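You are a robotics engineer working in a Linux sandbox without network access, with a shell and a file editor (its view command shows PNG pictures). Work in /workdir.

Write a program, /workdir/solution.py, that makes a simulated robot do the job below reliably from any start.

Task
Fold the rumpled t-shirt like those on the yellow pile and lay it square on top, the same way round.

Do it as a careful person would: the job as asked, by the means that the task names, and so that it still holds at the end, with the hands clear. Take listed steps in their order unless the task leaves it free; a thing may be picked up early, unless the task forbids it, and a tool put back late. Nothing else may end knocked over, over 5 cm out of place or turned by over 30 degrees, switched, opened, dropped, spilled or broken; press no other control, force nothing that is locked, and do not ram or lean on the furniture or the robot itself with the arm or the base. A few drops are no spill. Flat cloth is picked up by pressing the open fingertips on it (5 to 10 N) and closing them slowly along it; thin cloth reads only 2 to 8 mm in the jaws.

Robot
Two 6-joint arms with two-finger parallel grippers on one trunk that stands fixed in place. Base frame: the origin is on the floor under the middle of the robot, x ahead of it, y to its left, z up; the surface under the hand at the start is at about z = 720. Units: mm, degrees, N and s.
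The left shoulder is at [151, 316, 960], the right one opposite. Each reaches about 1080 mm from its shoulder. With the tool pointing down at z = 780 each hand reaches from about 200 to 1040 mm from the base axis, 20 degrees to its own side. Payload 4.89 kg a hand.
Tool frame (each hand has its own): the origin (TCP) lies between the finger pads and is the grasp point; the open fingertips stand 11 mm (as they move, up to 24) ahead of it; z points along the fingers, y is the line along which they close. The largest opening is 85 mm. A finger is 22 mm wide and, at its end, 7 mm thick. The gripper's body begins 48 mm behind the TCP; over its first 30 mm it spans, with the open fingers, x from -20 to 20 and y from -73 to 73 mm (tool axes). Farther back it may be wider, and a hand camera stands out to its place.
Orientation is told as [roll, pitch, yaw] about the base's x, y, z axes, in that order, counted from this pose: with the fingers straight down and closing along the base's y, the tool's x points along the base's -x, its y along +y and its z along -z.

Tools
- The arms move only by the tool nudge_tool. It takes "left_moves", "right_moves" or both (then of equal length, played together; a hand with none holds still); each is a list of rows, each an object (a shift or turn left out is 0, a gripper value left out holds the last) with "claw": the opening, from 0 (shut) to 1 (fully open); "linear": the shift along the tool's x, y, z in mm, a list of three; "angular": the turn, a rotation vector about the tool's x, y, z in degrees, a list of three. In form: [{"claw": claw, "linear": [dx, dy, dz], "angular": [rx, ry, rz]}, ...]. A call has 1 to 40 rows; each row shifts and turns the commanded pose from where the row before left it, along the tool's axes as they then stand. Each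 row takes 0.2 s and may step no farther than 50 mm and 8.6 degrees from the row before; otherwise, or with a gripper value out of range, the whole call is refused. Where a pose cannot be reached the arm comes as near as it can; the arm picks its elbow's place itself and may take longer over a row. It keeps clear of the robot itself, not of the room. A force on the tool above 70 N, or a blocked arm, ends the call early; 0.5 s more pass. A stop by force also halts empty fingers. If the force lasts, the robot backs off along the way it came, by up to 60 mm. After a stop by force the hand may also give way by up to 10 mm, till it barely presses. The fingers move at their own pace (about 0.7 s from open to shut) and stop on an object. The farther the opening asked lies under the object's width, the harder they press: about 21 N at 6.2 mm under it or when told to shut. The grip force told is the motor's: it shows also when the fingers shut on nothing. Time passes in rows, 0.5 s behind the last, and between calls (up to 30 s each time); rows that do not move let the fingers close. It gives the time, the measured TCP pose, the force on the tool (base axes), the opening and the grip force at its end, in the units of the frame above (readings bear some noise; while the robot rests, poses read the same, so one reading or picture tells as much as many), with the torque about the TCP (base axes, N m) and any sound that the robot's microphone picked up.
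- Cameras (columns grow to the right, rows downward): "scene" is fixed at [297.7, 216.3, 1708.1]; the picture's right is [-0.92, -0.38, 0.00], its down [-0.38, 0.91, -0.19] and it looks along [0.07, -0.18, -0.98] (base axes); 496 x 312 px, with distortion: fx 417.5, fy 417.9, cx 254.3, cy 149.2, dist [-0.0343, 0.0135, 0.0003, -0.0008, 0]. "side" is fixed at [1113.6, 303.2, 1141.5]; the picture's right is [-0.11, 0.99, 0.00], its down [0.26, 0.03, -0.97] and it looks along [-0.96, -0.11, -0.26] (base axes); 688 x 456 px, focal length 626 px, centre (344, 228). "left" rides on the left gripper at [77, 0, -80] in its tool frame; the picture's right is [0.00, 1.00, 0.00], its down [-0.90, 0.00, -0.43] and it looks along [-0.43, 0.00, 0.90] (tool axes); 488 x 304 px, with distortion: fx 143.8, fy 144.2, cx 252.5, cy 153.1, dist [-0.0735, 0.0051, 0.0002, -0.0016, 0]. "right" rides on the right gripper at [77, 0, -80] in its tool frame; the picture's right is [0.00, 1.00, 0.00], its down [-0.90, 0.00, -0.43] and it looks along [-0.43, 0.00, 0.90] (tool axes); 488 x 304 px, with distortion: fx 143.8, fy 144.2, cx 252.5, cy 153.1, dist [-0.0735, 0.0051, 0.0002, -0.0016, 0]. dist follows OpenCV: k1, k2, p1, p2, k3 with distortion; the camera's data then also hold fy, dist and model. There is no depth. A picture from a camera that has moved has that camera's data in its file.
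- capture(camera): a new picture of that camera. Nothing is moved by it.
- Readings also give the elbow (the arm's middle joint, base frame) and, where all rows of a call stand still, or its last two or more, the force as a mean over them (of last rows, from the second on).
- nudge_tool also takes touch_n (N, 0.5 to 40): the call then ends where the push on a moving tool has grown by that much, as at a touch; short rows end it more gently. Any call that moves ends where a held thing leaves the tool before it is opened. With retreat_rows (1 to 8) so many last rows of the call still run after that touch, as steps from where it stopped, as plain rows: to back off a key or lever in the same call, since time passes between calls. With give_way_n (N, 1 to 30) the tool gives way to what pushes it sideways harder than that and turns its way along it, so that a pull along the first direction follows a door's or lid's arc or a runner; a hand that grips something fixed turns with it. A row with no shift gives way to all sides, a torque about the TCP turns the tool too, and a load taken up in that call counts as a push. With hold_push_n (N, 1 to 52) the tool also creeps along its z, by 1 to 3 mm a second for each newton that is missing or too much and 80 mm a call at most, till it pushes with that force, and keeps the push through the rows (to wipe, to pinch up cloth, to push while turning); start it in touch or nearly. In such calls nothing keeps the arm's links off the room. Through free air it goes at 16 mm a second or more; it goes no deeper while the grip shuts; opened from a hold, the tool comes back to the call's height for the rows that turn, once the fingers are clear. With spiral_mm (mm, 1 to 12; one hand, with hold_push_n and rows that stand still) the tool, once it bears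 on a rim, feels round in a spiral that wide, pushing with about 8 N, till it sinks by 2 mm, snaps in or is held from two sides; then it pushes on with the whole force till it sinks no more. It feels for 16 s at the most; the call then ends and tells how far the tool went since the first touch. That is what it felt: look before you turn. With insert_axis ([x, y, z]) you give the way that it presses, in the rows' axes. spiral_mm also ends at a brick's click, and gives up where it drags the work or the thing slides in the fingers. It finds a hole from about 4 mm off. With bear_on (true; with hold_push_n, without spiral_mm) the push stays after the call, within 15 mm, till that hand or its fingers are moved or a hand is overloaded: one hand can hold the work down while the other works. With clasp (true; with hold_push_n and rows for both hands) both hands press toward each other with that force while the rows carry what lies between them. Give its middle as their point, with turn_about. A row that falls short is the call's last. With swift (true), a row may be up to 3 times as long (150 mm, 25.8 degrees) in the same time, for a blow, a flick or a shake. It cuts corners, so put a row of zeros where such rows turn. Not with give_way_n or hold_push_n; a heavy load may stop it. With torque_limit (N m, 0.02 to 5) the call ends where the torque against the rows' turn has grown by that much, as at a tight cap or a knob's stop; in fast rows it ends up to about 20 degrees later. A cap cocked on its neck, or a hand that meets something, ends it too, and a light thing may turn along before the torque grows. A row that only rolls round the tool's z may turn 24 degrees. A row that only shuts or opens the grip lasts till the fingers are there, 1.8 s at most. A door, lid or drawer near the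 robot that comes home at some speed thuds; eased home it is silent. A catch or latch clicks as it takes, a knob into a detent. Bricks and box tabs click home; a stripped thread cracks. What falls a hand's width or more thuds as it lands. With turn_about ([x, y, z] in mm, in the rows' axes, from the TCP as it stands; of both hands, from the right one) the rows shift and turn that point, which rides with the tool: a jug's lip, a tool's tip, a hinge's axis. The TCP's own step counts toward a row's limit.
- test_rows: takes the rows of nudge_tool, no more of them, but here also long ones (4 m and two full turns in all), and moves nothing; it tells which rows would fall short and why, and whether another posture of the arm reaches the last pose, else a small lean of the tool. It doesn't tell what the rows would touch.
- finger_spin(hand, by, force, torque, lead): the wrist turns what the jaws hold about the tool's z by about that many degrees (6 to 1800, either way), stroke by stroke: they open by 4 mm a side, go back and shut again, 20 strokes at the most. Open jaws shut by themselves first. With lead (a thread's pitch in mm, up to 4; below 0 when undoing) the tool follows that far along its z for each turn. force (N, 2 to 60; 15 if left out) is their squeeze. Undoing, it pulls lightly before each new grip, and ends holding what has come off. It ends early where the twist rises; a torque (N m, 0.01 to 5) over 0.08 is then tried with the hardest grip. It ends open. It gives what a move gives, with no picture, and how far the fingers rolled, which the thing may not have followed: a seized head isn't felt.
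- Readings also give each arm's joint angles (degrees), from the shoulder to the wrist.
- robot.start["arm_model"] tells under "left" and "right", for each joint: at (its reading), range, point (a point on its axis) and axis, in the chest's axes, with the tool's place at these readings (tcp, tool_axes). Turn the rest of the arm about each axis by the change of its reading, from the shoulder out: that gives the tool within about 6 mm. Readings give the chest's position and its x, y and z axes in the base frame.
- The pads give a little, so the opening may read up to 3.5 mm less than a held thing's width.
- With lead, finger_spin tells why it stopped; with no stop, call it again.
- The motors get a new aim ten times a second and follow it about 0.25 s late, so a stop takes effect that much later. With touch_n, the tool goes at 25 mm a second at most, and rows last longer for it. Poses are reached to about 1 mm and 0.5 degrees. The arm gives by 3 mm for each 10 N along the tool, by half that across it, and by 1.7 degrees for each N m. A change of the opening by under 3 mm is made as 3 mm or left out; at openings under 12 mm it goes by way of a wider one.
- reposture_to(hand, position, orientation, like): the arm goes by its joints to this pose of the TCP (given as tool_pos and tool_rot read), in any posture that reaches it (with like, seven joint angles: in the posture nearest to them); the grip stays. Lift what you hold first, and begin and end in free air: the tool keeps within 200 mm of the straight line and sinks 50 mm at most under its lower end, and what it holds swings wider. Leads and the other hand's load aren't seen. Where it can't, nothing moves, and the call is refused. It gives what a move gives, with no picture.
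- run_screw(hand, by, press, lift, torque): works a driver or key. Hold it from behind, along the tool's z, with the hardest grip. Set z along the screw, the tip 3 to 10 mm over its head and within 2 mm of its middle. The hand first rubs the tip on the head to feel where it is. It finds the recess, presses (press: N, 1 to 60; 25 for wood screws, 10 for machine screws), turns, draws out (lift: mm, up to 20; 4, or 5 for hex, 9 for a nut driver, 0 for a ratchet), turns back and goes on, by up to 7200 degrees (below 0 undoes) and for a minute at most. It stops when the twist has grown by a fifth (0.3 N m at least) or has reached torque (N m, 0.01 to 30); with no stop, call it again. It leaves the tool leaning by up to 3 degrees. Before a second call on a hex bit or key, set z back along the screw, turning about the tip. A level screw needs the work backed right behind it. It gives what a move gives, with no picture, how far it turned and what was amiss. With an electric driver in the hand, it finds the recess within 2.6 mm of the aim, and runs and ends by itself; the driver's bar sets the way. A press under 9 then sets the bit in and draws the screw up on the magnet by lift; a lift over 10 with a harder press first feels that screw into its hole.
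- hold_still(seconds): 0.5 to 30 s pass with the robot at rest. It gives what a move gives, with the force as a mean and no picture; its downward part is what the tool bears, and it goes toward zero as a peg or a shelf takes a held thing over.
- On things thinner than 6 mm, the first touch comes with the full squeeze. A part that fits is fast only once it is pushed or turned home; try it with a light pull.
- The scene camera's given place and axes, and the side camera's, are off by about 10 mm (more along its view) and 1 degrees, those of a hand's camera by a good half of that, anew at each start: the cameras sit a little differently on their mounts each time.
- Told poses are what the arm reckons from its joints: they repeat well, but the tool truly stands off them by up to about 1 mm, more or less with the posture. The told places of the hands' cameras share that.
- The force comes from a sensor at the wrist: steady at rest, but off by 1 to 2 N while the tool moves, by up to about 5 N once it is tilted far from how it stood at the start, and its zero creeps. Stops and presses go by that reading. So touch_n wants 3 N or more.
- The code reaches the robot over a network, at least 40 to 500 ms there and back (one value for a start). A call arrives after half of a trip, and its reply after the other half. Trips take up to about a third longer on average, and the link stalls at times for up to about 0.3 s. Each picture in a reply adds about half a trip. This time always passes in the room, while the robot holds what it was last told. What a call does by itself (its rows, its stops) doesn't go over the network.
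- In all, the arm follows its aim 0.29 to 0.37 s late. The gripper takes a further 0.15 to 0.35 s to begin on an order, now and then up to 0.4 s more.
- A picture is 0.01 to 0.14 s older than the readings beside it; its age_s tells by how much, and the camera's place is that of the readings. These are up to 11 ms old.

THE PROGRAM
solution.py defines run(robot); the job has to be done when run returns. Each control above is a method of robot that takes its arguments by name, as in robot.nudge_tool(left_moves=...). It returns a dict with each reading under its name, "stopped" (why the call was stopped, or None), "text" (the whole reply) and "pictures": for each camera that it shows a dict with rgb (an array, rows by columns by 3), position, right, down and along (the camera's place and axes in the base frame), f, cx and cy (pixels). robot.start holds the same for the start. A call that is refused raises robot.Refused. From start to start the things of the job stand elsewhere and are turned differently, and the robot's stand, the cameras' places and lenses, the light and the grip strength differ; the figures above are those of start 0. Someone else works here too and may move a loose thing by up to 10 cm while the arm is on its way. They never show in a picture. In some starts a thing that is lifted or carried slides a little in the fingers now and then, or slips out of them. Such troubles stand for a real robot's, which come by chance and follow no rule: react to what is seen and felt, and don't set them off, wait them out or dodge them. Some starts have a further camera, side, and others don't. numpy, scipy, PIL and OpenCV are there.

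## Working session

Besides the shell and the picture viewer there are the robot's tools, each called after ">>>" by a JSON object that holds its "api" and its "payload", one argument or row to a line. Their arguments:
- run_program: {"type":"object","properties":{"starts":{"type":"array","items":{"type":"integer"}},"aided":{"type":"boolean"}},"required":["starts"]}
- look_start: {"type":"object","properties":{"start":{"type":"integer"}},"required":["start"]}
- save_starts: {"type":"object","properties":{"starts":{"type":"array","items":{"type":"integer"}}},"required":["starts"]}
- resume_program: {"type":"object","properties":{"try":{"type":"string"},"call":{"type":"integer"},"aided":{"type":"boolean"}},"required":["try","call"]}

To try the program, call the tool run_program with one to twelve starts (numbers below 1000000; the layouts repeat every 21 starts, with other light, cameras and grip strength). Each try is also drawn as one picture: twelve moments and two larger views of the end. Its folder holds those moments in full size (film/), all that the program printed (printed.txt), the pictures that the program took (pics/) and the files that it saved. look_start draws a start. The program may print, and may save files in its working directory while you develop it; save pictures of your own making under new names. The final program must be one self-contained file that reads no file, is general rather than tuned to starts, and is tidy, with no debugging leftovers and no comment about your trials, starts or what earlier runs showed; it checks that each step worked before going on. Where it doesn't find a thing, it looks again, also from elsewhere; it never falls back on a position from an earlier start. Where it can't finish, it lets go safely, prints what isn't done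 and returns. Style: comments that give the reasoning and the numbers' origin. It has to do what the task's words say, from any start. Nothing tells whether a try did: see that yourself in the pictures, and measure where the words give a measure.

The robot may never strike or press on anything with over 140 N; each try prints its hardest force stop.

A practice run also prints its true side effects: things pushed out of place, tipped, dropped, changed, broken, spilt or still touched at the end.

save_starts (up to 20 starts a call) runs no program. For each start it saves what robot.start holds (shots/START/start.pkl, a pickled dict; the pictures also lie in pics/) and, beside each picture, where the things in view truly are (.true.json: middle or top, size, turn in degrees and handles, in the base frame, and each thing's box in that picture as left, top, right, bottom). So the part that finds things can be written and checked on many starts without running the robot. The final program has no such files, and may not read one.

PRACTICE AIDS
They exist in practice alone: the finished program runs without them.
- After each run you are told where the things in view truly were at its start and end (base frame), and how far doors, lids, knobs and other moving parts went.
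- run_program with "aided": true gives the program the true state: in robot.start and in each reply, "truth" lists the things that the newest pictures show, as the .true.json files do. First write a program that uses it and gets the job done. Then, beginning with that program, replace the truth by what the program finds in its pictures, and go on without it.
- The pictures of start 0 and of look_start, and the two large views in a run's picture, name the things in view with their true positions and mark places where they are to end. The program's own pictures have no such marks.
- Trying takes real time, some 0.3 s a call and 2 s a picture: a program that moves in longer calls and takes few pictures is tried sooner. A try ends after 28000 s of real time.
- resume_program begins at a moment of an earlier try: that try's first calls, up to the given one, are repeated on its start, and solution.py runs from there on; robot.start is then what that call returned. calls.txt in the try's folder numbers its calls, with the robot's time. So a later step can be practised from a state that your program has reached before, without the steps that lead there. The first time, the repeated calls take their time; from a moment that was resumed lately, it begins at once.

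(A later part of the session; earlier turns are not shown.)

```bash
cd /workdir; sed -n 1,420p src/d_job.py
```

```text
# ---------------------------------------------------------------- the job

TIME_LIMIT = 1800          # seconds; without a setback the job takes 300 to 500
PINCH_Z = TABLE_Z + 4      # the pressing does the last millimetres
SHARED_SPOT = vec(540, 0)  # the middle of what both upright tools reach
BITE = 28                  # a pinch this wide holds well and leaves no lasting roll
BRUSH = 30                 # the way that an opened finger brushes on over a pinched edge
MISSING = "the shirt is neither on the table nor on the pile"


def footprint(*half):
    """Points all along an outline, given by its left half."""
    corners = np.array(half + tuple((u, -v) for u, v in reversed(half)), float)
    return np.concatenate([np.linspace(a, b, 5)[:-1] for a, b in zip(corners, np.roll(corners, -1, 0))])


# The table that the shirt and the hands need in laying it down; u runs from the hands the way they went.
TRAILED = footprint((-20, 20), (-200, 90), (-420, 90), (-490, 40))
WIDE_LAID = footprint((25, 295), (-90, 295), (-200, 190), (-375, 175))
SLEEVES_LAID = footprint((25, 265), (-90, 265), (-200, 175), (-375, 175))
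HEM_LAID = footprint((25, 180), (-150, 175), (-285, 220), (-355, 260), (-415, 170), (-460, 50))


def edge_strokes(hold, stations):
    """Strokes for two hands that pinch an edge at the sides of the frame hold, closing along its u.

    Each station gives the edge's middle, its height, its turn since the pinch and the hands' span.
    """
    return [[Way(at_height(xy + side * span / 2 * leftward(toward(hold.angle + turn)), z), hold.angle + turn - 90)
             for xy, z, turn, span in stations] for side in (1, -1)]


def leant(strokes, direction, angles, shares):
    """The strokes with the fingertips swung one way: by an angle for each stroke, times a share for each waypoint."""
    return [[way._replace(lean=lean_to(direction, angle * share)) for way, share in zip(stroke, shares)]
            for stroke, angle in zip(strokes, angles)]


def part(tracks, first, last=None):
    return {h: track[first:last] for h, track in tracks.items()}


class Job:
    def __init__(self, robot):
        self.hands = Hands(robot)
        self.mounts = {h: np.zeros(6) for h in HANDS}
        self.table = self.pile = self.shirt_at = None
        self.home = None       # the pile's own place, while it is drawn in
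        self.misses = 0        # pinches in a row that took nothing
        self.lays = []         # what the shirt was laid down by since it last hung from one hand
        self.goal = None       # the frame of the last lay

    # ------------------------------------------------------------ looking

    def picture(self, h):
        return remounted(balanced(self.hands.capture(h)), self.mounts[h])

    def viewpoint(self, point, z):
        """The pose that puts a hand's camera over a point, with the fingers out of its way.

        The camera sees from 22 degrees behind the tool's axis to the fingertips
        40 degrees before it; a lean of 10 degrees centres that range.
        """
        return Way(at_height(point + (68, 0), z - 116), 0.0, lean_to(vec(-1, 0), 10), claw=1.0)

    def view_over(self, point, z):
        """A picture from as nearly above a point as the nearer arm allows."""
        h = "left" if point[1] > 0 else "right"
        base = self.hands.arms[h].base[:2]
        outward, distance = unit(point - base), np.linalg.norm(point - base)
        if distance < 740:
            pose = self.viewpoint(base + outward * max(distance, 260), z)
        else:
            # Turned round and leaning outward, the hand carries its camera 36 mm beyond
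            # the fingertips. Stopping 70 mm short keeps the fingers out of the way.
            tip = base + outward * (min(distance - 70, 980) - 36)
            pose = Way(at_height(tip, z - 124), bearing(outward) + 168 * SIDE[h], lean_to(outward, 20), claw=1.0)
        self.hands.travel({h: pose, OTHER[h]: self.hands.parked(OTHER[h])})
        return self.picture(h)

    def views_of_print(self, middle):
        """A view from above, the height of the print there, and how sure that height is."""
        aside = self.view_over(middle + (0, 130), TABLE_Z + 360)
        above = self.view_over(middle, TABLE_Z + 360)
        return (above, *print_height(above, aside, middle))

    def survey(self, ahead=520):
        """Find the table, the cameras' errors, the pile and the rumpled shirt."""
        views = [(h, balanced(self.hands.robot.start["pictures"][h])) for h in HANDS]
        # Other yaws and heights tell a camera's own error from the table's place.
        for x, y, z, yaw in ((40, 250, 1080, 0), (0, 250, 1060, -90), (0, 280, 1060, 70), (0, 230, 940, 0)):
            self.hands.travel({h: Way(vec(ahead + x, y * SIDE[h], z), yaw * SIDE[h], claw=1.0) for h in HANDS})
            views += [(h, balanced(self.hands.capture(h))) for h in HANDS]
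        self.table = Table([view for _, view in views])
        self.mounts = self.table.calibrate(views)
        # Display boards, 285 mm higher than the table, stand 40 mm behind its back edge. With the
        # table end-on that edge is under the left arm, whose forearm needs 70 mm to pass.
        x0, y0, x1, y1 = self.table.edges
        self.hands.arms["left"].fence = y1 - 30 if x1 - x0 > y1 - y0 else np.inf
        # Fingers and arms hide parts of each view, so the views vote; 40 mm is half a heap's height.
        tops = [top_view(remounted(view, self.mounts[h]), TABLE_Z + 40) for h, view in views]
        cloth, table = (sum(test(top).astype(int) for top in tops) for test in (is_cloth, is_table))
        things = patches(opened((cloth > table) & (self.table.inset_of(GRID) > 0), 15), 120 * 120)
        self.pile = self.find_pile(things)
        middles = [GRID[thing].mean(0) for thing in things]
        self.shirt_at = next((m for m in middles if self.pile.distance(m) > 0), SHARED_SPOT)

    def find_pile(self, things):
        """Look closely at each patch of cloth, the squarest first, till one is a printed pile."""
        def squareness(thing):
            return thing.sum() * CELL ** 2 / np.prod(cv2.minAreaRect(GRID[thing].astype(np.float32))[1])

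        for thing in sorted(things, key=squareness, reverse=True):
            middle = GRID[thing].mean(0)
            view, top, agreement = self.views_of_print(middle)
            pile = measure_pile(view, middle, top) if agreement > 0.6 else None
            if pile:
                return pile
        raise Setback("no pile in sight")

    def check_pile(self):
        """Measure the pile anew, as someone may have moved it."""
        for _ in range(3):
            near = self.pile.frame.origin
            pile = measure_pile(self.view_over(near, TABLE_Z + 360), near, self.pile.top)
            if not pile:
                return self.survey()
            self.pile = pile
            if np.linalg.norm(pile.frame.origin - near) < 30:
                return

    def clearance(self, points):
        """How far points lie from the table's edges, and from the pile and the fence, which an arm must pass."""
        fence = self.hands.arms["left"].fence - 70 - points[..., 1]
        return np.min([self.table.inset_of(points), self.pile.distance(points) - 20, fence], 0)

    def loose_cloth(self, view, least_area, z=CLOTH_Z):
        image = top_view(view, z)
        mask = opened(is_cloth(image), 3) & (self.table.inset_of(GRID) > 0) & ~self.pile.cover(view)
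        return [Outline(patch, image) for patch in patches(mask, least_area)]

    def look(self, height=510, z=CLOTH_Z):
        """The shirt's outline from straight above; if it is not where it was, look all over the table."""
        middle = self.table.corners().mean(0)
        for spot in [self.shirt_at] + [middle + (corner - middle) / 2 for corner in self.table.corners()]:
            for _ in range(3):
                found = self.loose_cloth(self.view_over(spot, TABLE_Z + height), 80 * 80, z)
                if not found:
                    break
                self.shirt_at = (found[0].hull.min(0) + found[0].hull.max(0)) / 2
                if (abs(self.shirt_at - spot) < (45, 120)).all():
                    break
                spot = self.shirt_at
            if found:
                return found[0]
        raise Lost("no loose shirt in sight")

    def place(self, outline, angle, leeway=20, near=SHARED_SPOT):
        """A frame, turned about as asked, in which the outline lies on free table near a spot."""
        middles = near + np.mgrid[-120:121:10, -300:301:10].reshape(2, -1).T
        centre = (outline.min(0) + outline.max(0)) / 2
        best, best_score = None, -np.inf
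        for turn in range(-leeway, leeway + 1, 5):
            axes = Frame((0, 0), angle + turn)
            offsets = (outline - centre) @ np.array([axes.u, axes.v])
            free = self.clearance(middles[:, None] + offsets).min(1)
            scores = np.minimum(free, 45) - 0.8 * abs(turn) - 0.001 * (((middles - near) * (2, 1)) ** 2).sum(1)
            if scores.max() > best_score:
                best, best_score = Frame(middles[scores.argmax()] - axes.point(*centre), axes.angle), scores.max()
        return best

    # ------------------------------------------------------------ pinching

    def bite(self):
        """The width of the next pinch: wider after each miss."""
        return BITE + 8 * self.misses

    def inset(self):
        """How far inside an edge to pinch, so that the outer finger stands just on it."""
        return self.bite() / 2 + 2

    def take(self, choices, extra_width=0):
        """Pinch at the start of the best of several sets of strokes; gives the tracks that follow."""
        tracks, margin = self.hands.assign(choices)
        if margin < 5:
            raise Setback("the arms cannot reach the shirt")
        try:
            self.hands.pinch({h: track[0] for h, track in tracks.items()}, self.bite() + extra_width)
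        except Miss:
            self.misses = min(self.misses + 1, 3)
            raise
        self.misses = 0
        return part(tracks, 1)

    def take_tip(self, shirt, tip, pointing):
        """Pinch a tip of cloth with a free hand, the fingers on either side of it if they can be.

        The cloth may lie thick there, and a thick pinch slips unless it is 40 mm wide.
        """
        spot = at_height(shirt.inside(tip, self.bite()), PINCH_Z)
        self.take([[[Way(spot, pointing + turn)]] for turn in (0, 30, -30, 60, -60)], 16)

    def insist(self, step, *arguments):
        """Do a step that looks and then pinches; after a miss, look and pinch again."""
        for _ in range(2):
            try:
                return step(*arguments)
            except Miss:
                pass
        return step(*arguments)

    # ------------------------------------------------------------ spreading the shirt

    def flatten(self):
        """Work the shirt till it lies flat on its face with its collar towards the robot; gives its frame."""
        while self.hands.state["t"] < TIME_LIMIT:
            if self.hands.held:
                self.stretch_out()
            shirt = self.look()
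            hem = shirt.hem()
            spread = hem and shirt.is_spread(hem)
            if spread and not shirt.is_face_up(hem) and abs(wrap(hem.angle - 180)) < 45:
                self.lays = []
                return shirt.axis(hem)
            self.open_further(shirt, hem, spread)
        raise Setback("the shirt is not spread out")

    def open_further(self, shirt, hem, spread):
        """The usual way is one lay by two far ends, one by the sleeves and two by the hem."""
        last = self.lays[-1] if self.lays else None
        if self.misses > 2 or len(self.lays) > 6 and not spread:
            self.take_by_an_end(shirt)
        elif last == "hem" and not spread:
            # Pinched again, a pleated hem stays pleated, but it opens when it hangs free.
            # With a fifth of the area missing the body is twisted, and a sleeve is hidden.
            if shirt.area > 0.79 * FLAT_AREA:
                hem = hem or Frame(self.goal.origin, self.goal.angle + 180)
                sleeves = [shirt.sleeve(hem, side, 34) for side in (1, -1)]
                self.lay_by_sleeves(shirt, sleeves, np.mean([hem.local(grip)[0] for grip in sleeves]))
            else:
                self.take_by_an_end(shirt)
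        elif hem:
            corners = [shirt.corner(hem, -1, side, self.inset(), 16) for side in (1, -1)]
            self.lay_by_hem(shirt, corners, shirt.is_face_up(hem), spread, 0)
        elif last and (corners := shirt.hem_corners()):
            # Which face is up does not show yet; the next look will tell.
            self.lay_by_hem(shirt, corners, False, False, 14)
        elif last == "ends" and (sleeves := shirt.sleeves()):
            self.lay_by_sleeves(shirt, sleeves, SLEEVE_TO_HEM)
        else:
            self.take_by_an_end(shirt)

    def take_by_an_end(self, shirt):
        """Pinch a rumpled shirt where it sticks out most, and where there is room for the hand.

        If it lies stretched between two ends, those have been tried, so take what is farthest from both.
        """
        a, b = shirt.ends()
        if np.linalg.norm(b - a) > BODY_LENGTH - 30:
            scores = abs((shirt.hull - a) @ leftward(unit(b - a)))
        else:
            scores = np.linalg.norm(shirt.hull - shirt.middle, axis=1)
        scores += 4 * np.minimum(self.clearance(shirt.hull), 50)
        scores -= np.maximum(np.linalg.norm(shirt.hull - SHARED_SPOT, axis=1) - 300, 0)
        tip = shirt.hull[scores.argmax()]
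        self.take_tip(shirt, tip, bearing(tip - shirt.middle))

    def stretch_out(self):
        """From any hold, get two far ends of the shirt and lay it down by them.

        What hangs lowest is what lies farthest along the cloth. Taking that with
        the other hand, again and again, leads to both sleeves or to a sleeve and
        the opposite hem corner: the only pairs that stretch beyond the sleeves' span.
        It may also go back and forth between collar and hem; then the shirt is laid
        down all the same, to be taken from the side.
        """
        hands, self.lays = self.hands, []
        goal = self.place(WIDE_LAID, 0, 15)
        hang = goal.point(-400, 0)
        for turn in itertools.count(1):
            holder, = hands.held
            lane = self.place(TRAILED, 90 * SIDE[holder], 30)
            self.trail(holder, lane)
            self.insist(self.take_trailing_end, OTHER[holder], lane)
            span = min(hands.span(), SLEEVE_SPAN - 20)
            hands.move({h: [hands.shifted(h, z=max(0, 860 - hands.at[h].tip[2])),
                            Way(at_height(hang + SIDE[h] * span / 2 * goal.v, TABLE_Z + 385), -90 * SIDE[h])]
                        for h in HANDS})
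            stretched = hands.tauten(DIAGONAL - 10) > SLEEVE_SPAN + 10
            if stretched or turn == 5:
                return self.lay(goal, 330, "ends" if stretched else None)
            # With the hands near each other, the end that is let go falls clear of the pile.
            hands.move(hands.spaced(280))
            hands.release([holder], 50 * SIDE[holder] * goal.v, 60, 20)

    def trail(self, holder, lane):
        """Let the shirt hang from one hand and trail its end along the lane, under the other's camera."""
        hands, free = self.hands, OTHER[holder]
        yaw, landing = -45 * SIDE[holder], lane.point(-440, 0)
        # Swinging far out over the fence would bring the shoulder against it.
        away = hands.parked(free)._replace(tip=vec(330, SIDE[free] * min(620, hands.arms[free].fence + 70), 1160))
        self.shirt_at = lane.point(-220, 0)
        hands.move({holder: [hands.shifted(holder, z=max(0, 950 - hands.at[holder].tip[2])),
                             Way(at_height(self.shirt_at, TABLE_Z + 470), yaw),
                             Way(at_height(landing, TABLE_Z + DIAGONAL + 15), yaw),
                             Way(at_height(lane.origin, TABLE_Z + 220), yaw)],
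                    free: [hands.parked(free), away, away, self.viewpoint(landing, TABLE_Z + 380)]})

    def take_trailing_end(self, h, lane):
        if self.misses:
            self.hands.travel({h: self.viewpoint(lane.point(-440, 0), TABLE_Z + 380)})
        for shirt in self.loose_cloth(self.picture(h), 40 * 40):
            tip = shirt.farthest(-lane.u)
            if abs(lane.local(tip)[1]) < 200 and lane.local(tip)[0] < -100:
                return self.take_tip(shirt, tip, lane.angle + 180)
        raise Setback("the shirt's end is not in sight")

    def lay(self, goal, length, held_by):
        """Lay the hanging shirt down, drawing the held edge to the goal and a little beyond its own length."""
        hands = self.hands
        middle = (hands.at["left"].tip + hands.at["right"].tip) / 2
        # The hands start off level, so that the lowest end trails as it touches down.
        stations = [middle + at_height(100 * goal.u, -80), at_height(goal.origin, TABLE_Z + 6)]
        hands.move({h: [way._replace(tip=way.tip - middle + stations[0]), Way(way.tip - middle + stations[1], way.yaw)]
                    for h, way in hands.at.items()})
        hands.release(HANDS, BRUSH * goal.u)
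        self.shirt_at, self.goal = goal.point(-length / 2, 0), goal
        self.lays.append(held_by)

    def relay(self, shirt, held_by, grips, length, outline, directions, extra_width, limit):
        """Lift the shirt by two points and lay it down anew, in the first of the ways that the arms can do.

        A direction is the way the hands go in laying, and whether that turns the shirt over.
        """
        middle, span = (grips[0] + grips[1]) / 2, np.linalg.norm(grips[0] - grips[1])
        normal = leftward(unit(grips[0] - grips[1]))
        hold = Frame(middle, bearing(normal * np.sign((middle - shirt.middle) @ normal)))
        for angle, over in directions:
            # Half a turn would cross the arms.
            if abs(wrap(angle + 180 * over - hold.angle)) > 140:
                continue
            goal = self.place(outline, angle)
            turn = wrap(goal.angle + 180 * over - hold.angle)
            hang, top = goal.point(-length - 40, 0), length + 15
            stations = [(middle, PINCH_Z, 0, span)]
            stations += [(middle + (hang - middle) * way, TABLE_Z + top * rise, turn * turned, span - 6)
                         for way, rise, turned in ((0.3, 0.45, 0), (0.55, 0.75, 1 / 3), (0.8, 0.95, 2 / 3), (1, 1, 1))]
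            stations += [(hang, TABLE_Z + top, turn, limit), (goal.origin, PINCH_Z, turn, limit)]
            # Where the shirt hangs to one side, the nearer wrist has to lean away from the other arm.
            outward = toward(180 + wrap(goal.angle) / 2)
            choices = [leant(edge_strokes(hold, stations), outward, leans, (0, 0, 0.4, 0.8, 1, 1, 0))
                       for leans in ((0, 0), (25, 0), (0, 25), (45, 0), (0, 45))]
            if self.hands.assign(choices)[1] > SAFE_MARGIN:
                self.hands.move(part(self.take(choices, extra_width), 0, -2))
                self.hands.tauten(limit)
                return self.lay(goal, length, held_by)
        self.take_by_an_end(shirt)

    def lay_by_sleeves(self, shirt, sleeves, length):
        """Hanging from its sleeves the body falls open. Turning it over lets the collar flop on top."""
        body = bearing(shirt.middle - (sleeves[0] + sleeves[1]) / 2)
        angles = sorted((0, 180, 90, -90), key=lambda a: abs(wrap(a - body)) + 40 * (a % 180 != 0))
        self.relay(shirt, "sleeves", sleeves, length, SLEEVES_LAID * (length / SLEEVE_TO_HEM, 1),
                   [(angle, True) for angle in angles[:2]], 20, SLEEVE_SPAN + 10)

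    def lay_by_hem(self, shirt, corners, face_up, spread, extra_width):
        """Hanging from its hem the shirt spreads fully.

        Laid on its face too soon, it tends to get a sleeve under it. So it is
        first spread face up and crosswise, and only then turned over.
        """
        crosswise, last = [(angle, not face_up) for angle in (90, -90, 180)], [(0, face_up)]
        directions = last + crosswise if spread and face_up else crosswise + last
        self.relay(shirt, "hem", corners, BODY_LENGTH - 15, HEM_LAID, directions, extra_width, BODY_WIDTH + 10)

    # ------------------------------------------------------------ folding

    def fold(self, grips, direction, distances):
        """Carry the pinched places over by their distances, on arcs low enough not to pull the rest along."""
        strokes = []
        for grip, distance in zip(grips, distances):
            stroke = [Way(at_height(grip, PINCH_Z), bearing(direction) - 90)]
            for phase in np.linspace(0, np.pi, 7)[1:]:
                xy = grip + direction * distance * (1 - np.cos(phase)) / 2
                z = TABLE_Z + 10 * phase / np.pi + 0.375 * distance * np.sin(phase)
                stroke.append(stroke[0]._replace(tip=at_height(xy, z)))
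            strokes.append(stroke)
        self.hands.move(self.take([strokes]), step=35)
        self.hands.release(HANDS, BRUSH * direction)

    def fold_side(self, frame, side):
        """Fold one side in by its hem corner and its sleeve; the frame lies at the middle of the hem."""
        shirt = self.look()
        line = self.pile.width / 2 - 4      # the last fold presses the sides out a little
        if side < 0:
            # The second fold runs parallel to where the first one really is.
            edge, crookedness = shirt.side_edge(frame, 1)
            if crookedness > 15 or abs(frame.local(edge.point(240, 0))[1] - line) > 22:
                raise Setback("the first side is not folded straight")
            frame = Frame(edge.point(0, -line), edge.angle)
        grips = [shirt.corner(frame, -1, side, 18, self.inset()), shirt.sleeve(frame, side, 17 + self.bite())]
        self.fold(grips, -side * frame.v, [2 * (side * frame.local(grip)[1] - line) for grip in grips])

    def fold_in_half(self, angle):
        """Bring the hem up to the collar."""
        shirt = self.look()
        strip = fit_box(shirt.points, Frame(shirt.middle, angle), CLOTH_Z)
        frame = strip.frame
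        u, v = frame.local(shirt.hull).T
        # Folding and stacking widen the strip by about 12 mm.
        if (strip.length < BODY_LENGTH - 45 or abs(strip.width + 12 - self.pile.width) > 17
                or abs(v).max() > strip.width / 2 + 17):
            raise Setback("the sides are not folded to the pile's width")
        grips = [shirt.corner(frame, -1, side, self.inset(), 24) for side in (1, -1)]
        # The collar's points stand 18 mm above the back of the neck.
        self.fold(grips, frame.u, [u.max() - 18 - strip.length / 2 - 2 * frame.local(grip)[0] for grip in grips])
        self.shirt_at = frame.point(strip.length / 4, 0)
```

```bash
cd /workdir; sed -n 420,640p src/d_job.py
```

```text
    # ------------------------------------------------------------ onto the pile

    def sledge(self):
        """The pile's frame, turned so that its u points away from the side by which it is moved."""
        frame = self.pile.frame
        return Frame(frame.origin, frame.angle - 90 * round(self.home.angle / 90))

    def slide_pile(self, goal, behind, z, **options):
        """Set the open fingertips down so far behind the pile's middle, and steer it to a point.

        Like a sledge it follows an arc along its own axis; two fingers hold it on one of 200 mm radius.
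        """
        hands, start = self.hands, self.sledge()
        h = "left" if self.home.origin[1] > 0 else "right"
        chord = goal - start.origin
        sharpest = np.degrees(np.linalg.norm(chord) / 200)
        turn = np.clip(wrap(2 * (bearing(chord) - start.angle)), -sharpest, sharpest)

        def way(t, back=0, rise=0):
            middle = start.origin + t * chord - np.radians(turn) / 2 * t * (1 - t) * leftward(chord)
            frame = Frame(middle, start.angle + t * turn)
            # The lean keeps the hand's body off the pile, and lengthens the reach.
            return Way(at_height(frame.point(-behind - back, 0), z + rise), frame.angle, lean_to(frame.u, 30), 1.0)

        gap = 30 * (z < self.pile.top)
        hands.travel({h: way(0, gap + 30, 120), OTHER[h]: hands.parked(OTHER[h])})
        hands.move({h: [way(0, gap)]}, step=25)
        hands.move({h: [way(0)._replace(rows=4)] + [way(t) for t in np.linspace(0, 1, 9)[1:]]}, step=7, **options)
        hands.move({h: [way(1, 50, 130)]})
        self.pile.frame = Frame(goal, self.pile.frame.angle + turn)

    def reach_pile(self):
        """Find the pile as it lies now. If two hands cannot get over it side by side, draw it in and turn it."""
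        self.check_pile()
        for _ in range(3):
            frame = self.pile.frame
            # 310 mm beyond the folded shirt's middle leaves room for a hand between the two.
            way = frame.origin[0] - self.shirt_at[0] - 310
            if frame.origin[0] < 700 or way < 35:
                return
            self.home = self.home or frame
            heading = toward(self.sledge().angle + (np.clip(frame.angle, -45, 45) - frame.angle) / 2)
            # Pressed together, its shirts stick to the fingers and to each other better than to the table.
            self.slide_pile(frame.origin - heading * way / heading[0], 50, self.pile.top, hold_push_n=9)
            self.check_pile()

    def return_pile(self):
        """Push the pile back by its lowest shirt, which carries the rest and spares the top one."""
        pile = self.pile
        for pushes in range(4):
            points = self.pile_outline()
            pile.frame = fit_box(points, Frame(points.mean(0), pile.frame.angle), pile.top).frame
            rest = self.sledge().local(self.home.origin)
            if rest[0] < 20 or pushes == 3:
                break
            # Open fingertips are 13 mm shorter than shut ones, so these pass 4 mm over the table.
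            self.slide_pile(self.home.origin, -self.sledge().local(points)[:, 0].min(), TABLE_Z - 2)
        if np.linalg.norm(rest) > 45 or abs(wrap(pile.frame.angle - self.home.angle)) > 27:
            raise Setback("the pile is not back in its place")
        self.home = None

    def pile_outline(self, view=None):
        """The points of the pile and of whatever lies on it."""
        pile = self.pile
        points = cloth_near(view or self.view_over(pile.frame.origin, TABLE_Z + 360), pile.frame.origin, pile.top + 14)
        if points is None:
            raise Setback("the pile is not where it was")
        return points

    def stack(self, angle):
        """Lift the packet by its foot, hang it over the pile's collar edge and lower it face up."""
        pile = self.pile
        shirt = self.look(330, TABLE_Z + 14)
        packet = fit_box(shirt.points, Frame(shirt.middle, angle), TABLE_Z + 28)
        if max(abs(packet.length - pile.length), abs(packet.width - pile.width), packet.distance(shirt.hull).max()) > 21:
            raise Setback("the folded shirt is not square")
        # A layer that slipped in folding makes more than 6 %. So may a harsh light, hence the limit in time.
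        if shirt.creases(packet) > 0.06 and self.hands.state["t"] < TIME_LIMIT / 2:
            raise Setback("the folded shirt is not smooth")
        # The pinch has to be deep enough to keep both halves, or the sides unroll as it hangs.
        bite = self.bite() + 12
        grips = [shirt.corner(packet.frame, -1, side, bite / 2 + 1, 22) for side in (1, -1)]
        middle, span = (grips[0] + grips[1]) / 2, np.linalg.norm(grips[0] - grips[1])
        hold = Frame(middle, packet.frame.angle + 180)
        goal = Frame(pile.frame.origin, pile.frame.angle + 180)
        turn = wrap(pile.frame.angle - hold.angle)
        hanging = packet.length - bite + 22
        high = pile.top + hanging + 20
        stations = [(middle, PINCH_Z + 3, 0, span), (hold.point(-0.3 * hanging, 0), TABLE_Z + 0.6 * hanging, 0, span),
                    (hold.point(-0.7 * hanging, 0), high, 0, span), (goal.point(-pile.length / 2 - 25, 0), high, turn, span)]
        # The hands swing about the collar's edge, with 35 mm of slack at first so that it stays put.
        for slant in (97, 75, 55, 35, 15, 0):
            u, z = (hanging - 35 * min(1, slant / 55)) * toward(slant)
            stations.append((goal.point(u - packet.length / 2 - 17, 0), pile.top + z + 20, turn, span))
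        # Close to the robot the wrists may have to lean away from it, the left one first.
        choices = []
        for leans in ((0, 0), (15, 0), (22, 15), (30, 30)):
            # Upright, the opened fingers brush the foot outward as they rise; leaning they would drag it.
            foot = stations[-1][0] + 22 * (1 - leans[0] / 30) * goal.u
            leaving = [(xy, pile.top + z, turn, span) for xy, z in ((foot, 42), (foot, 70), (pile.frame.origin, 130))]
            strokes = edge_strokes(hold, stations + leaving)
            choices.append(leant(strokes, goal.u, leans, np.interp(range(len(strokes[0])), (4, 7), (0, 1))))
        tracks = self.take(choices, 12)
        self.hands.move(part(tracks, 0, 3), step=40)
        self.hands.move(part(tracks, 3, -3), step=25)
        self.hands.let_go(part(tracks, -3))

    def fault_on_pile(self):
        """What is wrong with the shirt on the pile, or None."""
        pile = self.pile
        view, height, agreement = self.views_of_print(pile.frame.origin)
        emblem, match = find_print(view, height, pile.frame, pile.frame.angle + np.arange(-16, 17, 2))
        if agreement > 0.6 and match > 0.7 and height < pile.top + 8:
            return MISSING
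        # A folded shirt adds 26 to 38 mm to the height of the print.
        if min(agreement, match) < 0.62 or height > pile.top + 48:
            return "the shirt does not lie smooth and face up on the pile"
        # The task allows 25 mm, which at the corners is a turn of 14 degrees.
        if pile.misfit(self.pile_outline(view), emblem) > 23 or abs(wrap(emblem.angle - pile.frame.angle)) > 14:
            return "the shirt does not lie square on the pile"
        return None

    def take_off_pile(self):
        """Pinch the shirt in the middle and lift it straight up, lest it drag the pile's top one along."""
        hands, pile = self.hands, self.pile
        middle = self.pile_outline().mean(0)
        # Pressed together, a folded shirt is under 14 mm thick.
        self.take([[[Way(at_height(middle, pile.top + 14), pile.frame.angle + turn)]] for turn in (90, 0)], 14)
        holder, = hands.held
        hands.move({holder: [hands.shifted(holder, z=440)]})

    # ------------------------------------------------------------ the whole

    def recover(self):
        """After a setback keep the shirt in one hand if it is in the air, else let it go."""
        hands = self.hands
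        raised = [h for h in hands.held if hands.has_cloth(h) and hands.at[h].tip[2] > TABLE_Z + 110]
        hands.held = set(sorted(raised, key=lambda h: self.clearance(hands.at[h].tip[:2]))[-1:])
        hands.send({h: [{"claw": 0.5}] for h in HANDS if h not in hands.held})
        with suppress(Setback):
            hands.back_off()
        hands.held = set(filter(hands.has_cloth, hands.held))

    def put_down(self):
        """Lower a shirt that hangs from one hand onto the free middle of the table."""
        hands = self.hands
        for holder in list(hands.held):
            lane = self.place(TRAILED, 90 * SIDE[holder], 30)
            self.shirt_at = lane.point(-220, 0)
            track = [hands.shifted(holder, z=max(0, 950 - hands.at[holder].tip[2]))]
            track += [Way(at_height(lane.point(u, 0), TABLE_Z + z), -45 * SIDE[holder])
                      for u, z in ((-280, DIAGONAL - 100), (-160, 50))]
            with suppress(Setback):
                hands.move({holder: track, OTHER[holder]: [hands.parked(OTHER[holder])]})
                hands.release([holder])

    def attempt(self):
        """Spread, fold and stack the shirt; gives what is wrong with it then, or None."""
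        try:
            if self.home:
                # Spreading needs the whole table, but first make sure that the shirt is not on the pile.
                self.put_down()
                self.look()
                self.return_pile()
            hem = self.flatten()
        except Lost:
            return self.fault_on_pile()
        for side in (1, -1):
            self.insist(self.fold_side, hem, side)
        self.insist(self.fold_in_half, hem.angle)
        self.reach_pile()
        self.insist(self.stack, hem.angle)
        return self.fault_on_pile()

    def work(self):
        """Gives what is left undone, or None."""
        fault, setbacks = "the shirt is not folded", 0
        while self.hands.state["t"] < TIME_LIMIT and setbacks < 15 and self.hands.bumps < 3:
            try:
                if not self.pile:
                    # Each further survey looks from elsewhere.
                    self.survey(520 + 90 * (setbacks % 3))
                fault = self.attempt()
                if not fault or fault == MISSING or self.hands.state["t"] > TIME_LIMIT - 450:
                    break
                self.insist(self.take_off_pile)
            except Setback as trouble:
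                repeated, fault, setbacks = fault == str(trouble), str(trouble), setbacks + 1
                self.recover()
                if repeated:
                    self.put_down()
        return fault

    def leave(self):
        """Empty the hands, put the pile back where it was, and draw the arms away."""
        self.put_down()
        for _ in range(3):
            try:
                if self.home:
                    self.return_pile()
                return self.hands.travel({h: self.hands.parked(h) for h in HANDS})
            except Setback:
                self.recover()


def run(robot):
    job = Job(robot)
    fault = job.work()
    job.leave()
    if job.home:
        print("Not done: the pile is not back in its place")
    print("Not done: " + fault if fault else "The shirt lies folded on the pile.")
```

```bash
cd /workdir; cat src/c_eye.py
```

```text
# ---------------------------------------------------------------- pictures

CELL = 2.0                 # of the top view; a hand camera resolves about 3 mm at the table
GRID = np.stack(np.meshgrid(np.arange(100, 1400, CELL), np.arange(-900, 900, CELL), indexing="ij"), -1)


def project(view, points):
    """Pixel places of base-frame points, with the lens's distortion."""
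    c = (points - view["position"]) @ np.array([view["right"], view["down"], view["along"]]).T
    depth = np.maximum(c[..., 2], 1e-3)
    x, y = c[..., 0] / depth, c[..., 1] / depth
    k1, k2, p1, p2, k3 = view.get("dist", np.zeros(5))
    r2 = np.minimum(x * x + y * y, 100)
    radial = 1 + r2 * (k1 + r2 * (k2 + r2 * k3))
    column = view["f"] * (x * radial + 2 * p1 * x * y + p2 * (r2 + 2 * x * x)) + view["cx"]
    row = view.get("fy", view["f"]) * (y * radial + p1 * (r2 + 2 * y * y) + 2 * p2 * x * y) + view["cy"]
    return np.where((r2 < 9)[..., None], np.stack([column, row], -1), -1000.0)


def on_plane(xy, z):
    return np.concatenate([xy, np.full(xy.shape[:-1] + (1,), z)], -1)


def sample(view, pixels):
    return cv2.remap(view["rgb"], pixels.astype(np.float32), None, cv2.INTER_CUBIC).astype(np.float32)


def top_view(view, z, places=GRID):
    """The picture as it falls on the level plane at height z."""
    return sample(view, project(view, on_plane(places, z)))


def remounted(view, error):
    """The view with its camera turned and shifted on the mount (camera axes)."""
    axes = np.array([view["right"], view["down"], view["along"]])
    right, down, along = Rotation.from_rotvec(error[:3], degrees=True).as_matrix().T @ axes
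    return dict(view, right=right, down=down, along=along, position=view["position"] + error[3:] @ axes)


def balanced(view):
    """The view without its camera's colour cast: the table's red and blue are set to 0.85 of its green."""
    rgb = view["rgb"] + 1.0
    r, g, b = np.moveaxis(rgb, -1, 0)
    # Warm or cold, a cast leaves the green of a grey between its red and its blue.
    table = rgb[(g * g > 1.1 * r * b) & (b > 0.64 * g) & (g > 50)]
    if len(table) < 0.1 * g.size:
        return view
    gains = vec(0.85, 1, 0.85) / np.median(table / table[:, 1:2], 0)
    return dict(view, rgb=np.clip(np.round(view["rgb"] * gains), 0, 255).astype(np.uint8))


# Ratios of the colour channels hold in light and shade. The cloth has red 1.2 to
# 1.5 times green and blue about half of green.

def is_cloth(rgb):
    r, g, b = np.moveaxis(rgb + 1, -1, 0)
    return (r > 1.06 * g) & (g > 0.56 * r) & (b < 0.64 * g) & (r > 30)


def is_table(rgb):
    r, g, b = np.moveaxis(rgb + 1, -1, 0)
    return (g > 1.06 * r) & (g > 0.93 * b) & (g > 30)


def ink(rgb):
    """0 on plain cloth, about 1 on the dark print, which is as blue as it is green."""
    return np.clip(((rgb[..., 2] + 5) / (rgb[..., 1] + 5) - 0.5) / 0.4, 0, 1)


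def patches(mask, least_area):
    """The mask's separate patches with their holes filled, largest first."""
    count, labels, stats, _ = cv2.connectedComponentsWithStats(mask.astype(np.uint8), connectivity=4)
    order = sorted(range(1, count), key=lambda i: -stats[i, 4])
    found = []
    for i in order:
        if stats[i, 4] * CELL ** 2 >= least_area:
            filled = np.zeros(mask.shape, np.uint8)
            contours, _ = cv2.findContours((labels == i).astype(np.uint8), cv2.RETR_EXTERNAL, cv2.CHAIN_APPROX_NONE)
            found.append(cv2.drawContours(filled, contours, -1, 1, -1) > 0)
    return found


def opened(mask, size):
    kernel = cv2.getStructuringElement(cv2.MORPH_ELLIPSE, (size, size))
    return cv2.morphologyEx(mask.astype(np.uint8), cv2.MORPH_OPEN, kernel) > 0


def polygon_mask(corners):
    """The cells inside the convex hull of some points."""
    cells = np.round((corners - GRID[0, 0]) / CELL)[:, ::-1].astype(np.int32)
    return cv2.fillConvexPoly(np.zeros(GRID.shape[:2], np.uint8), cv2.convexHull(cells), 1) > 0


class Table:
    """The green top as a rectangle: its turn, and its four edges in its own axes."""

    def __init__(self, views):
        votes = sum(opened(is_table(top_view(v, TABLE_Z)), 5).astype(int) for v in views)
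        tops = patches(votes > 0, 200 * 200)
        if not tops:
            raise Setback("no table in sight")
        points = GRID[tops[0]][::7]
        turn = cv2.minAreaRect(points.astype(np.float32))[2]
        self.angle = (turn + 45) % 90 - 45
        local = Frame((0, 0), self.angle).local(points)
        self.edges = np.concatenate([np.percentile(local, 0.3, 0), np.percentile(local, 99.7, 0)])

    def corners(self, inset=0):
        x0, y0, x1, y1 = self.edges + inset * vec(1, 1, -1, -1)
        frame = Frame((0, 0), self.angle)
        return np.array([frame.point(x, y) for x, y in ((x0, y0), (x1, y0), (x1, y1), (x0, y1))])

    def inset_of(self, points):
        """How far points lie inside the nearest edge."""
        local = Frame((0, 0), self.angle).local(points)
        return np.minimum(local - self.edges[:2], self.edges[2:] - local).min(-1)

    def edge_points(self, angle, edges, which, along, outward=0.0):
        """Points on the edges; which is 0 to 3 for the least x and y, then the greatest."""
        across = edges[which] + np.where(which < 2, -1, 1) * outward
        x, y = np.where(which % 2 == 0, across, along), np.where(which % 2 == 0, along, across)
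        frame = Frame((0, 0), angle)
        return on_plane(x[:, None] * frame.u + y[:, None] * frame.v, TABLE_Z)

    def find_edges(self, view, reach):
        """Where the green ends in a picture, looking up to reach pixels across each edge."""
        spans = [np.arange(self.edges[1 - k % 2] + 40, self.edges[3 - k % 2] - 40, 12) for k in range(4)]
        which, along = np.repeat(range(4), list(map(len, spans))), np.concatenate(spans)
        pixels = project(view, self.edge_points(self.angle, self.edges, which, along))
        tangent = project(view, self.edge_points(self.angle, self.edges, which, along + 1)) - pixels
        outward = project(view, self.edge_points(self.angle, self.edges, which, along, 1)) - pixels
        normal = tangent[:, ::-1] * (1, -1) / np.maximum(np.linalg.norm(tangent, axis=1), 1e-9)[:, None]
        scale = (normal * outward).sum(1)
        normal *= np.sign(scale)[:, None]
        offsets = np.arange(-reach - 3, reach + 3.01, 0.25)
        lines = pixels[:, None] + normal[:, None] * offsets[:, None]
        height, width = view["rgb"].shape[:2]
        usable = (abs(scale) > 0.12) & ((lines > 2) & (lines < (width - 3, height - 3))).all((1, 2))
        colours = sample(view, lines)
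        green = is_table(colours)
        found = []
        for i in np.flatnonzero(usable & green[:, :12].all(1) & ~green[:, -8:].any(1)):
            end = int(np.clip(np.argmin(green[i]), 12, len(offsets) - 13))
            inside, outside = colours[i, end - 12:end - 8].mean(0), colours[i, end + 8:end + 12].mean(0)
            change = outside - inside
            if is_cloth(outside) or np.linalg.norm(change) < 25:
                continue
            # The share of the way that still has the inner colour gives the edge within a pixel.
            share = np.clip((colours[i, end - 10:end + 11] - inside) @ change / (change @ change), 0, 1)
            place = offsets[end + 10] + 0.125 - 0.25 * share.sum()
            found.append((which[i], along[i], *(pixels[i] + place * normal[i]), *normal[i]))
        return np.array(found).reshape(-1, 6)

    def calibrate(self, views):
        """Fit the edges and both hand cameras' mounting errors to views from several poses.

        The told places are off by some 5 mm and half a degree, which makes up to
        12 mm at the table: too much to pinch a hem by its last 10 mm.
        """
        x = np.concatenate([np.zeros(12), [self.angle], self.edges])
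        spread = np.tile([0.6] * 3 + [6.0] * 3, 2)

        def mounts(x):
            return {"left": x[:6], "right": x[6:12]}

        def misses(x):
            parts = [x[:12] / spread, (x[13:] - self.edges) / 100]
            for (h, view), e in zip(views, seen):
                points = self.edge_points(x[12], x[13:], e[:, 0].astype(int), e[:, 1])
                # Neighbouring edge points share their errors, hence the light weight.
                parts.append(((project(remounted(view, mounts(x)[h]), points) - e[:, 2:4]) * e[:, 4:]).sum(1) / 0.8)
            return np.concatenate(parts)

        for reach in (9, 5, 2.5):
            seen = [self.find_edges(remounted(view, mounts(x)[h]), reach) for h, view in views]
            x = least_squares(misses, x, loss=table_loss, x_scale=np.r_[spread, 0.5, [5] * 4], max_nfev=25).x
            self.angle, self.edges = x[12], x[13:]
        return mounts(x)


def table_loss(squares):
    """Cauchy loss for edge points, as fingers and arms hide edges; plain for the 16 priors."""
    loss = np.array([np.log1p(squares), 1 / (1 + squares), -1 / (1 + squares) ** 2])
    loss[:, :16] = [squares[:16], np.ones(16), np.zeros(16)]
    return loss


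class Folded:
    """A folded shirt, such as the pile's top one: a frame at its middle, its size and its height."""

    def __init__(self, frame, length, width, top):
        self.frame, self.length, self.width, self.top = frame, length, width, top

    def corners(self, grown=0):
        return np.array([self.frame.point(a * (self.length / 2 + grown), b * (self.width / 2 + grown))
                         for a, b in ((1, 1), (1, -1), (-1, -1), (-1, 1))])

    def distance(self, points):
        beyond = abs(self.frame.local(points)) - (self.length / 2, self.width / 2)
        return np.linalg.norm(np.maximum(beyond, 0), axis=-1) + np.minimum(beyond.max(-1), 0)

    def cover(self, view, grown=12):
        """The cells of the table that the pile hides in a view."""
        eye = view["position"]
        foot = self.corners(grown)
        top = eye[:2] + (foot - eye[:2]) * (eye[2] - CLOTH_Z) / (eye[2] - self.top)
        return polygon_mask(np.concatenate([foot, top]))

    def misfit(self, points, emblem):
        """By how much a shirt on this pile misses its edges, given the outline of both and the shirt's print."""
        # How far the outline passes the pile's on each side; the ten outermost cells may be noise.
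        local = np.sort(self.frame.local(points), 0)
        (foot, right), (collar, left) = (-local[10], local[-10]) - vec(self.length, self.width) / 2
        # An edge that falls short does not show in the outline, but it shifts the print off the middle.
        along, across = self.frame.local(emblem.origin)
        # An overhang on the side that the print is not shifted to is cloth sticking out.
        sticking_out = [overhang - side * across for side, overhang in ((1, left), (-1, right)) if overhang > 8]
        # The pile's length was measured without its collar's points, which add 8 mm.
        return max(collar - 8, foot, left, right, left + right - 4, abs(along + 5), abs(across) + 4, *sticking_out)


def local_grid(frame, reach):
    steps = np.arange(-reach, reach + 1, CELL)
    u, v = np.meshgrid(steps, steps, indexing="ij")
    return u, v, frame.origin + u[..., None] * frame.u + v[..., None] * frame.v


def print_height(first, second, middle):
    """The height at which two views of a print agree best."""
    places = local_grid(Frame(middle, 0), 80)[2]
    heights = np.arange(TABLE_Z, TABLE_Z + 160, 2)
    scores = []
    for z in heights:
        # The places slide along the first view's rays, so that they stay on the print.
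        eye = first["position"]
        shifted = eye[:2] + (places - eye[:2]) * (eye[2] - z) / (eye[2] - CLOTH_Z)
        a, b = (top_view(view, z, shifted)[..., 0].ravel() for view in (first, second))
        scores.append(np.corrcoef(a, b)[0, 1] if min(a.std(), b.std()) > 1 else 0)
    return heights[np.argmax(scores)], max(scores)


def find_print(view, z, frame, angles):
    """The frame of the print near a frame's origin, trying these angles, and how well it matches.

    As seen on the pile, the print is a dark block of letters, 75 by 64 mm, with
    paler waves, 36 by 116 mm, on its side away from the collar.
    """
    u, v, _ = local_grid(frame, 74)
    pattern = ((abs(u - 22) < 37) & (abs(v) < 28 + 0.17 * u)) + 0.55 * ((abs(u + 43) < 18) & (abs(v) < 58))
    pattern = cv2.GaussianBlur(pattern.astype(np.float32), (0, 0), 2)
    best, best_match = None, -1
    for angle in angles:
        turned = Frame(frame.origin, wrap(angle))
        red = top_view(view, z, local_grid(turned, 74 + 36)[2])[..., 0]
        _, match, _, (column, row) = cv2.minMaxLoc(cv2.matchTemplate(-red, pattern, cv2.TM_CCOEFF_NORMED))
        if match > best_match:
            best, best_match = Frame(turned.point(row * CELL - 36, column * CELL - 36), turned.angle), match
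    return best, best_match


def cloth_near(view, near, z):
    """The points of the pile-sized patch of cloth that lies about there, if any."""
    for patch in patches(opened(is_cloth(top_view(view, z)), 3), 150 * 150):
        if np.linalg.norm(GRID[patch].mean(0) - near) < 160:
            return GRID[patch]
    return None


def measure_pile(view, near, top):
    """The pile in a view from above, or None if no printed rectangle lies there."""
    points = cloth_near(view, near, top - 8)      # its outline lies half a shirt's thickness lower
    if points is None:
        return None
    turn = cv2.minAreaRect(points.astype(np.float32))[2]
    emblem, match = find_print(view, top, Frame(points.mean(0), 0), turn + 90 * np.arange(4))
    pile = fit_box(points, Frame(points.mean(0), emblem.angle), top)
    return pile if match > 0.6 and 0.85 < len(points) * CELL ** 2 / (pile.length * pile.width) < 1.1 else None


def edge_profile(local, axis, sign, places, width=10):
    """How far a patch reaches along one axis, in bands across the other."""
    reach = np.full(len(places), np.nan)
    for i, place in enumerate(places):
        band = local[abs(local[:, 1 - axis] - place) <= width / 2, axis] * sign
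        if len(band):
            reach[i] = np.percentile(band, 100 * max(0, 1 - 0.25 * width / CELL / len(band))) + CELL / 2
    return sign * reach


def slope_of(places, values):
    """Median slope between points half the range apart: steady against a dent."""
    half = len(places) // 2
    return np.nanmedian((values[half:2 * half] - values[:half]) / (places[half:2 * half] - places[:half]))


def fit_box(points, frame, top):
    """The rectangle that is square to a folded shirt's sides and foot."""
    for _ in range(2):
        local = frame.local(points)
        low, high = np.percentile(local, 1, 0), np.percentile(local, 99, 0)
        us, vs = (np.linspace(low[k] + 30, high[k] - 30, 16) for k in (0, 1))
        sides = [edge_profile(local, 1, s, us) for s in (-1, 1)]
        ends = [edge_profile(local, 0, s, vs) for s in (-1, 1)]
        # The longer an edge, the surer its direction.
        slope = np.average([slope_of(us, sides[0]), slope_of(us, sides[1]), -slope_of(vs, ends[0])],
                           weights=(high - low)[[0, 0, 1]] ** 3)
        (v0, v1), (u0, u1) = np.nanmedian(sides, 1), np.nanmedian(ends, 1)
        frame = Frame(frame.point((u0 + u1) / 2, (v0 + v1) / 2), frame.angle + np.degrees(np.arctan(slope)))
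    return Folded(frame, u1 - u0, v1 - v0, top)


class Outline:
    """The loose shirt as seen from above."""

    def __init__(self, mask, image):
        self.points = GRID[mask]
        self.area = len(self.points) * CELL ** 2
        self.image = image
        self.middle = self.points.mean(0)
        self.hull = cv2.convexHull(self.points.astype(np.float32))[:, 0].astype(float)
        # Letters cut by a fold leave notches in the mask, in which no table shows.
        closed = cv2.morphologyEx(mask.astype(np.uint8), cv2.MORPH_CLOSE, np.ones((15, 15), np.uint8))
        solid = closed & ~is_table(image) | mask
        cells = max(cv2.findContours(solid, cv2.RETR_EXTERNAL, cv2.CHAIN_APPROX_NONE)[0], key=len)[:, 0]
        self.rim = GRID[cells[:, 1], cells[:, 0]]
        # The outline's own blur looks like ink.
        inner = cv2.erode(closed, np.ones((7, 7), np.uint8)) & solid
        self.print_area = (inner & (ink(image) > 0.4)).sum() * CELL ** 2

    def brightness(self, frame, u, v, channel):
        cells = (frame.origin + u[..., None] * frame.u + v[..., None] * frame.v - GRID[0, 0]) / CELL
        return ndimage.map_coordinates(self.image[..., channel], np.moveaxis(cells, -1, 0), order=1)

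    def inside(self, tip, radius=28):
        """The middle of the cloth round a point of the outline: a place to pinch."""
        return self.points[np.linalg.norm(self.points - tip, axis=1) < radius].mean(0)

    def farthest(self, direction):
        return self.hull[np.argmax(self.hull @ direction)]

    def corner(self, frame, end, side, along, across):
        """The place that lies so far inside a corner; end and side are the signs of its u and v."""
        local = frame.local(self.points) * (end, side)
        u, v = local[np.argmax(local.sum(1))]
        u_edge = local[abs(local[:, 1] - (v - across)) < 9, 0].max() + CELL / 2
        v_edge = local[abs(local[:, 0] - (u - along)) < 9, 1].max() + CELL / 2
        return frame.point(end * (u_edge - along), side * (v_edge - across))

    def ends(self):
        gaps = np.linalg.norm(self.hull[:, None] - self.hull, axis=2)
        return self.hull[list(np.unravel_index(gaps.argmax(), gaps.shape))]

    def sleeves(self):
        """Both sleeves' tips, if the shirt lies folded along its diagonal.

        The free sleeve then stands some 280 mm off the fold, a third of the way
        from the hem corner; the other sleeve is the fold's far end.
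        """
        a, b = self.ends()
        length = np.linalg.norm(b - a)
        along = unit(b - a)
        across = leftward(along) * np.sign((self.middle - a) @ leftward(along))
        depth = (self.points - a) @ across
        if length < DIAGONAL - 70 or not 200 < depth.max() < 350 or depth.min() < -70:
            return None
        if (self.points[depth > depth.max() - 40].mean(0) - a) @ along > length / 2:
            a, b, along = b, a, -along
        free = self.farthest(across - 0.6 * along)
        if not SLEEVE_SPAN - 110 < np.linalg.norm(free - b) < SLEEVE_SPAN + 40:
            return None
        return self.inside(free, 34), self.inside(b, 40)

    def hem_corners(self):
        """Places to pinch both hem corners, if the hem shows as a straight edge of a half-open shirt."""
        corners = cv2.approxPolyDP(self.rim.astype(np.float32), 6, True)[:, 0]
        indices = [np.linalg.norm(self.rim - corner, axis=1).argmin() for corner in corners]
        best, longest = None, BODY_WIDTH - 90      # pleats shorten it
        for first, last in itertools.permutations(indices, 2):
            # The rim runs anticlockwise, so the cloth lies to the left of an edge.
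            rim, end = np.roll(self.rim, -first, 0), (last - first) % len(self.rim)
            local = Frame(rim[0], bearing(rim[end] - rim[0])).local(rim)
            # Within 12 cells the rim has to turn inward at both corners, and the body lies square to its hem.
            turns = bearing(local[-12] * (-1, 1)), bearing(local[(end + 12) % len(rim)] - local[end])
            if (longest < local[end, 0] < BODY_WIDTH + 10 and abs(local[:end, 1]).max() < 17
                    and min(turns) > 50 and local[:, 1].max() > BODY_LENGTH - 80):
                best, longest = [self.inside(rim[0], 34), self.inside(rim[end], 34)], local[end, 0]
        return best

    def hem(self):
        """A frame at the middle of the hem, if the lower body lies open."""
        corners = cv2.approxPolyDP(self.hull.astype(np.float32), 8, True)[:, 0].astype(float)
        us, vs = np.arange(35, 200, 12.0), np.arange(-130, 131, 13.0)
        best, least = None, 9.0
        for a, b in itertools.combinations(corners, 2):
            if abs(np.linalg.norm(b - a) - BODY_WIDTH) > 45:
                continue
            inward = leftward(unit(b - a))
            frame = Frame((a + b) / 2, bearing(inward * np.sign((self.middle - a) @ inward)))
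            if frame.local(self.hull)[:, 0].min() < -35:
                continue
            for _ in range(3):
                local = frame.local(self.points)
                right, left = (edge_profile(local, 1, s, us) for s in (-1, 1))
                foot = edge_profile(local, 0, -1, vs)
                if np.isnan(np.r_[left, right, foot]).any():
                    break
                slope = (slope_of(us, left) + slope_of(us, right) - slope_of(vs, foot)) / 3
                frame = Frame(frame.point(np.median(foot), np.median(left + right) / 2 - slope * us.mean()),
                              frame.angle + np.degrees(np.arctan(slope)))
            else:
                width = np.median(left - right)
                miss = max(left.std(), right.std(), foot.std(), abs(width - BODY_WIDTH) / 4)
                if miss < least:
                    best, least = frame, miss
        return best

    def is_spread(self, hem):
        """Whether collar and shoulders lie out as well.

        The sleeves may lie doubled, as they are folded in anyway. That hides up to
        9 % of the area; more is lost only to pleats, which would make lumps.
        """
        u, v = hem.local(self.points).T
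        return (self.area > 0.91 * FLAT_AREA and u.max() > BODY_LENGTH - 35
                and min(v.max(), -v.min()) > BODY_WIDTH / 2 + 22
                and all((u[abs(v - side * 150) < 5] > BODY_LENGTH - 85).any() for side in (1, -1)))

    def axis(self, hem):
        """The hem's frame, turned towards the collar so that this ends in the middle."""
        u, v = hem.local(self.points).T
        top = v[u > u.max() - 20]
        # A tilt of the shoulders makes the outline's top seem farther aside than the collar is.
        return Frame(hem.origin, hem.angle + bearing((u.max(), 0.6 * (top.min() + top.max()) / 2)))

    def sleeve(self, hem, side, radius):
        """A place to pinch one sleeve of an open shirt, or the shoulder if the sleeve is tucked under."""
        return self.inside(self.farthest(side * hem.v + 0.6 * hem.u), radius)

    def is_face_up(self, hem):
        """The print covers 4000 square mm, unless the collar has flopped over.

        The flap then hides it on a shirt that lies face up, and on one that lies
        face down it shows the top row of letters as a dark stretch along the fold.
        """
        if self.print_area > 1800:
            return True
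        right, left = edge_profile(hem.local(self.points), 0, 1, (-70, 70), 30)
        if not min(right, left) < BODY_LENGTH - 70:
            return False
        v, depth = np.meshgrid(np.arange(-84, 85, 2.0), np.arange(6, 15, 2.0))
        red = self.brightness(hem, (right + left) / 2 + (left - right) * v / 140 - depth, v, 0)
        return red[abs(v) < 32].mean() > 0.88 * red[abs(v) > 54].mean()

    def side_edge(self, hem, side):
        """A frame that runs along one side from the hem, and how far that side is from straight."""
        local = hem.local(self.points)
        us = np.arange(25, 410, 16.0)
        edge = edge_profile(local, 1, side, us)
        slope = slope_of(us, edge)
        offset = np.nanmedian(edge - slope * us)
        frame = Frame(hem.point(0, offset), hem.angle + np.degrees(np.arctan(slope)))
        return frame, abs(np.nan_to_num(edge - slope * us - offset, nan=99)).max()

    def creases(self, box):
        """By what share the shading ripples over a folded shirt, leaving out its rim and the hem's end."""
        u, v = np.mgrid[14 - box.length / 2:box.length / 4 - 7:CELL, 18 - box.width / 2:box.width / 2 - 17:CELL]
        shade = np.log(self.brightness(box.frame, u, v, 1) + 5)
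        # Grain is finer than 2 cells, and the arms' shadows are softer than 8.
        fine, coarse = (ndimage.gaussian_filter(shade, cells, mode="nearest") for cells in (2, 8))
        return (fine - coarse).std()
```

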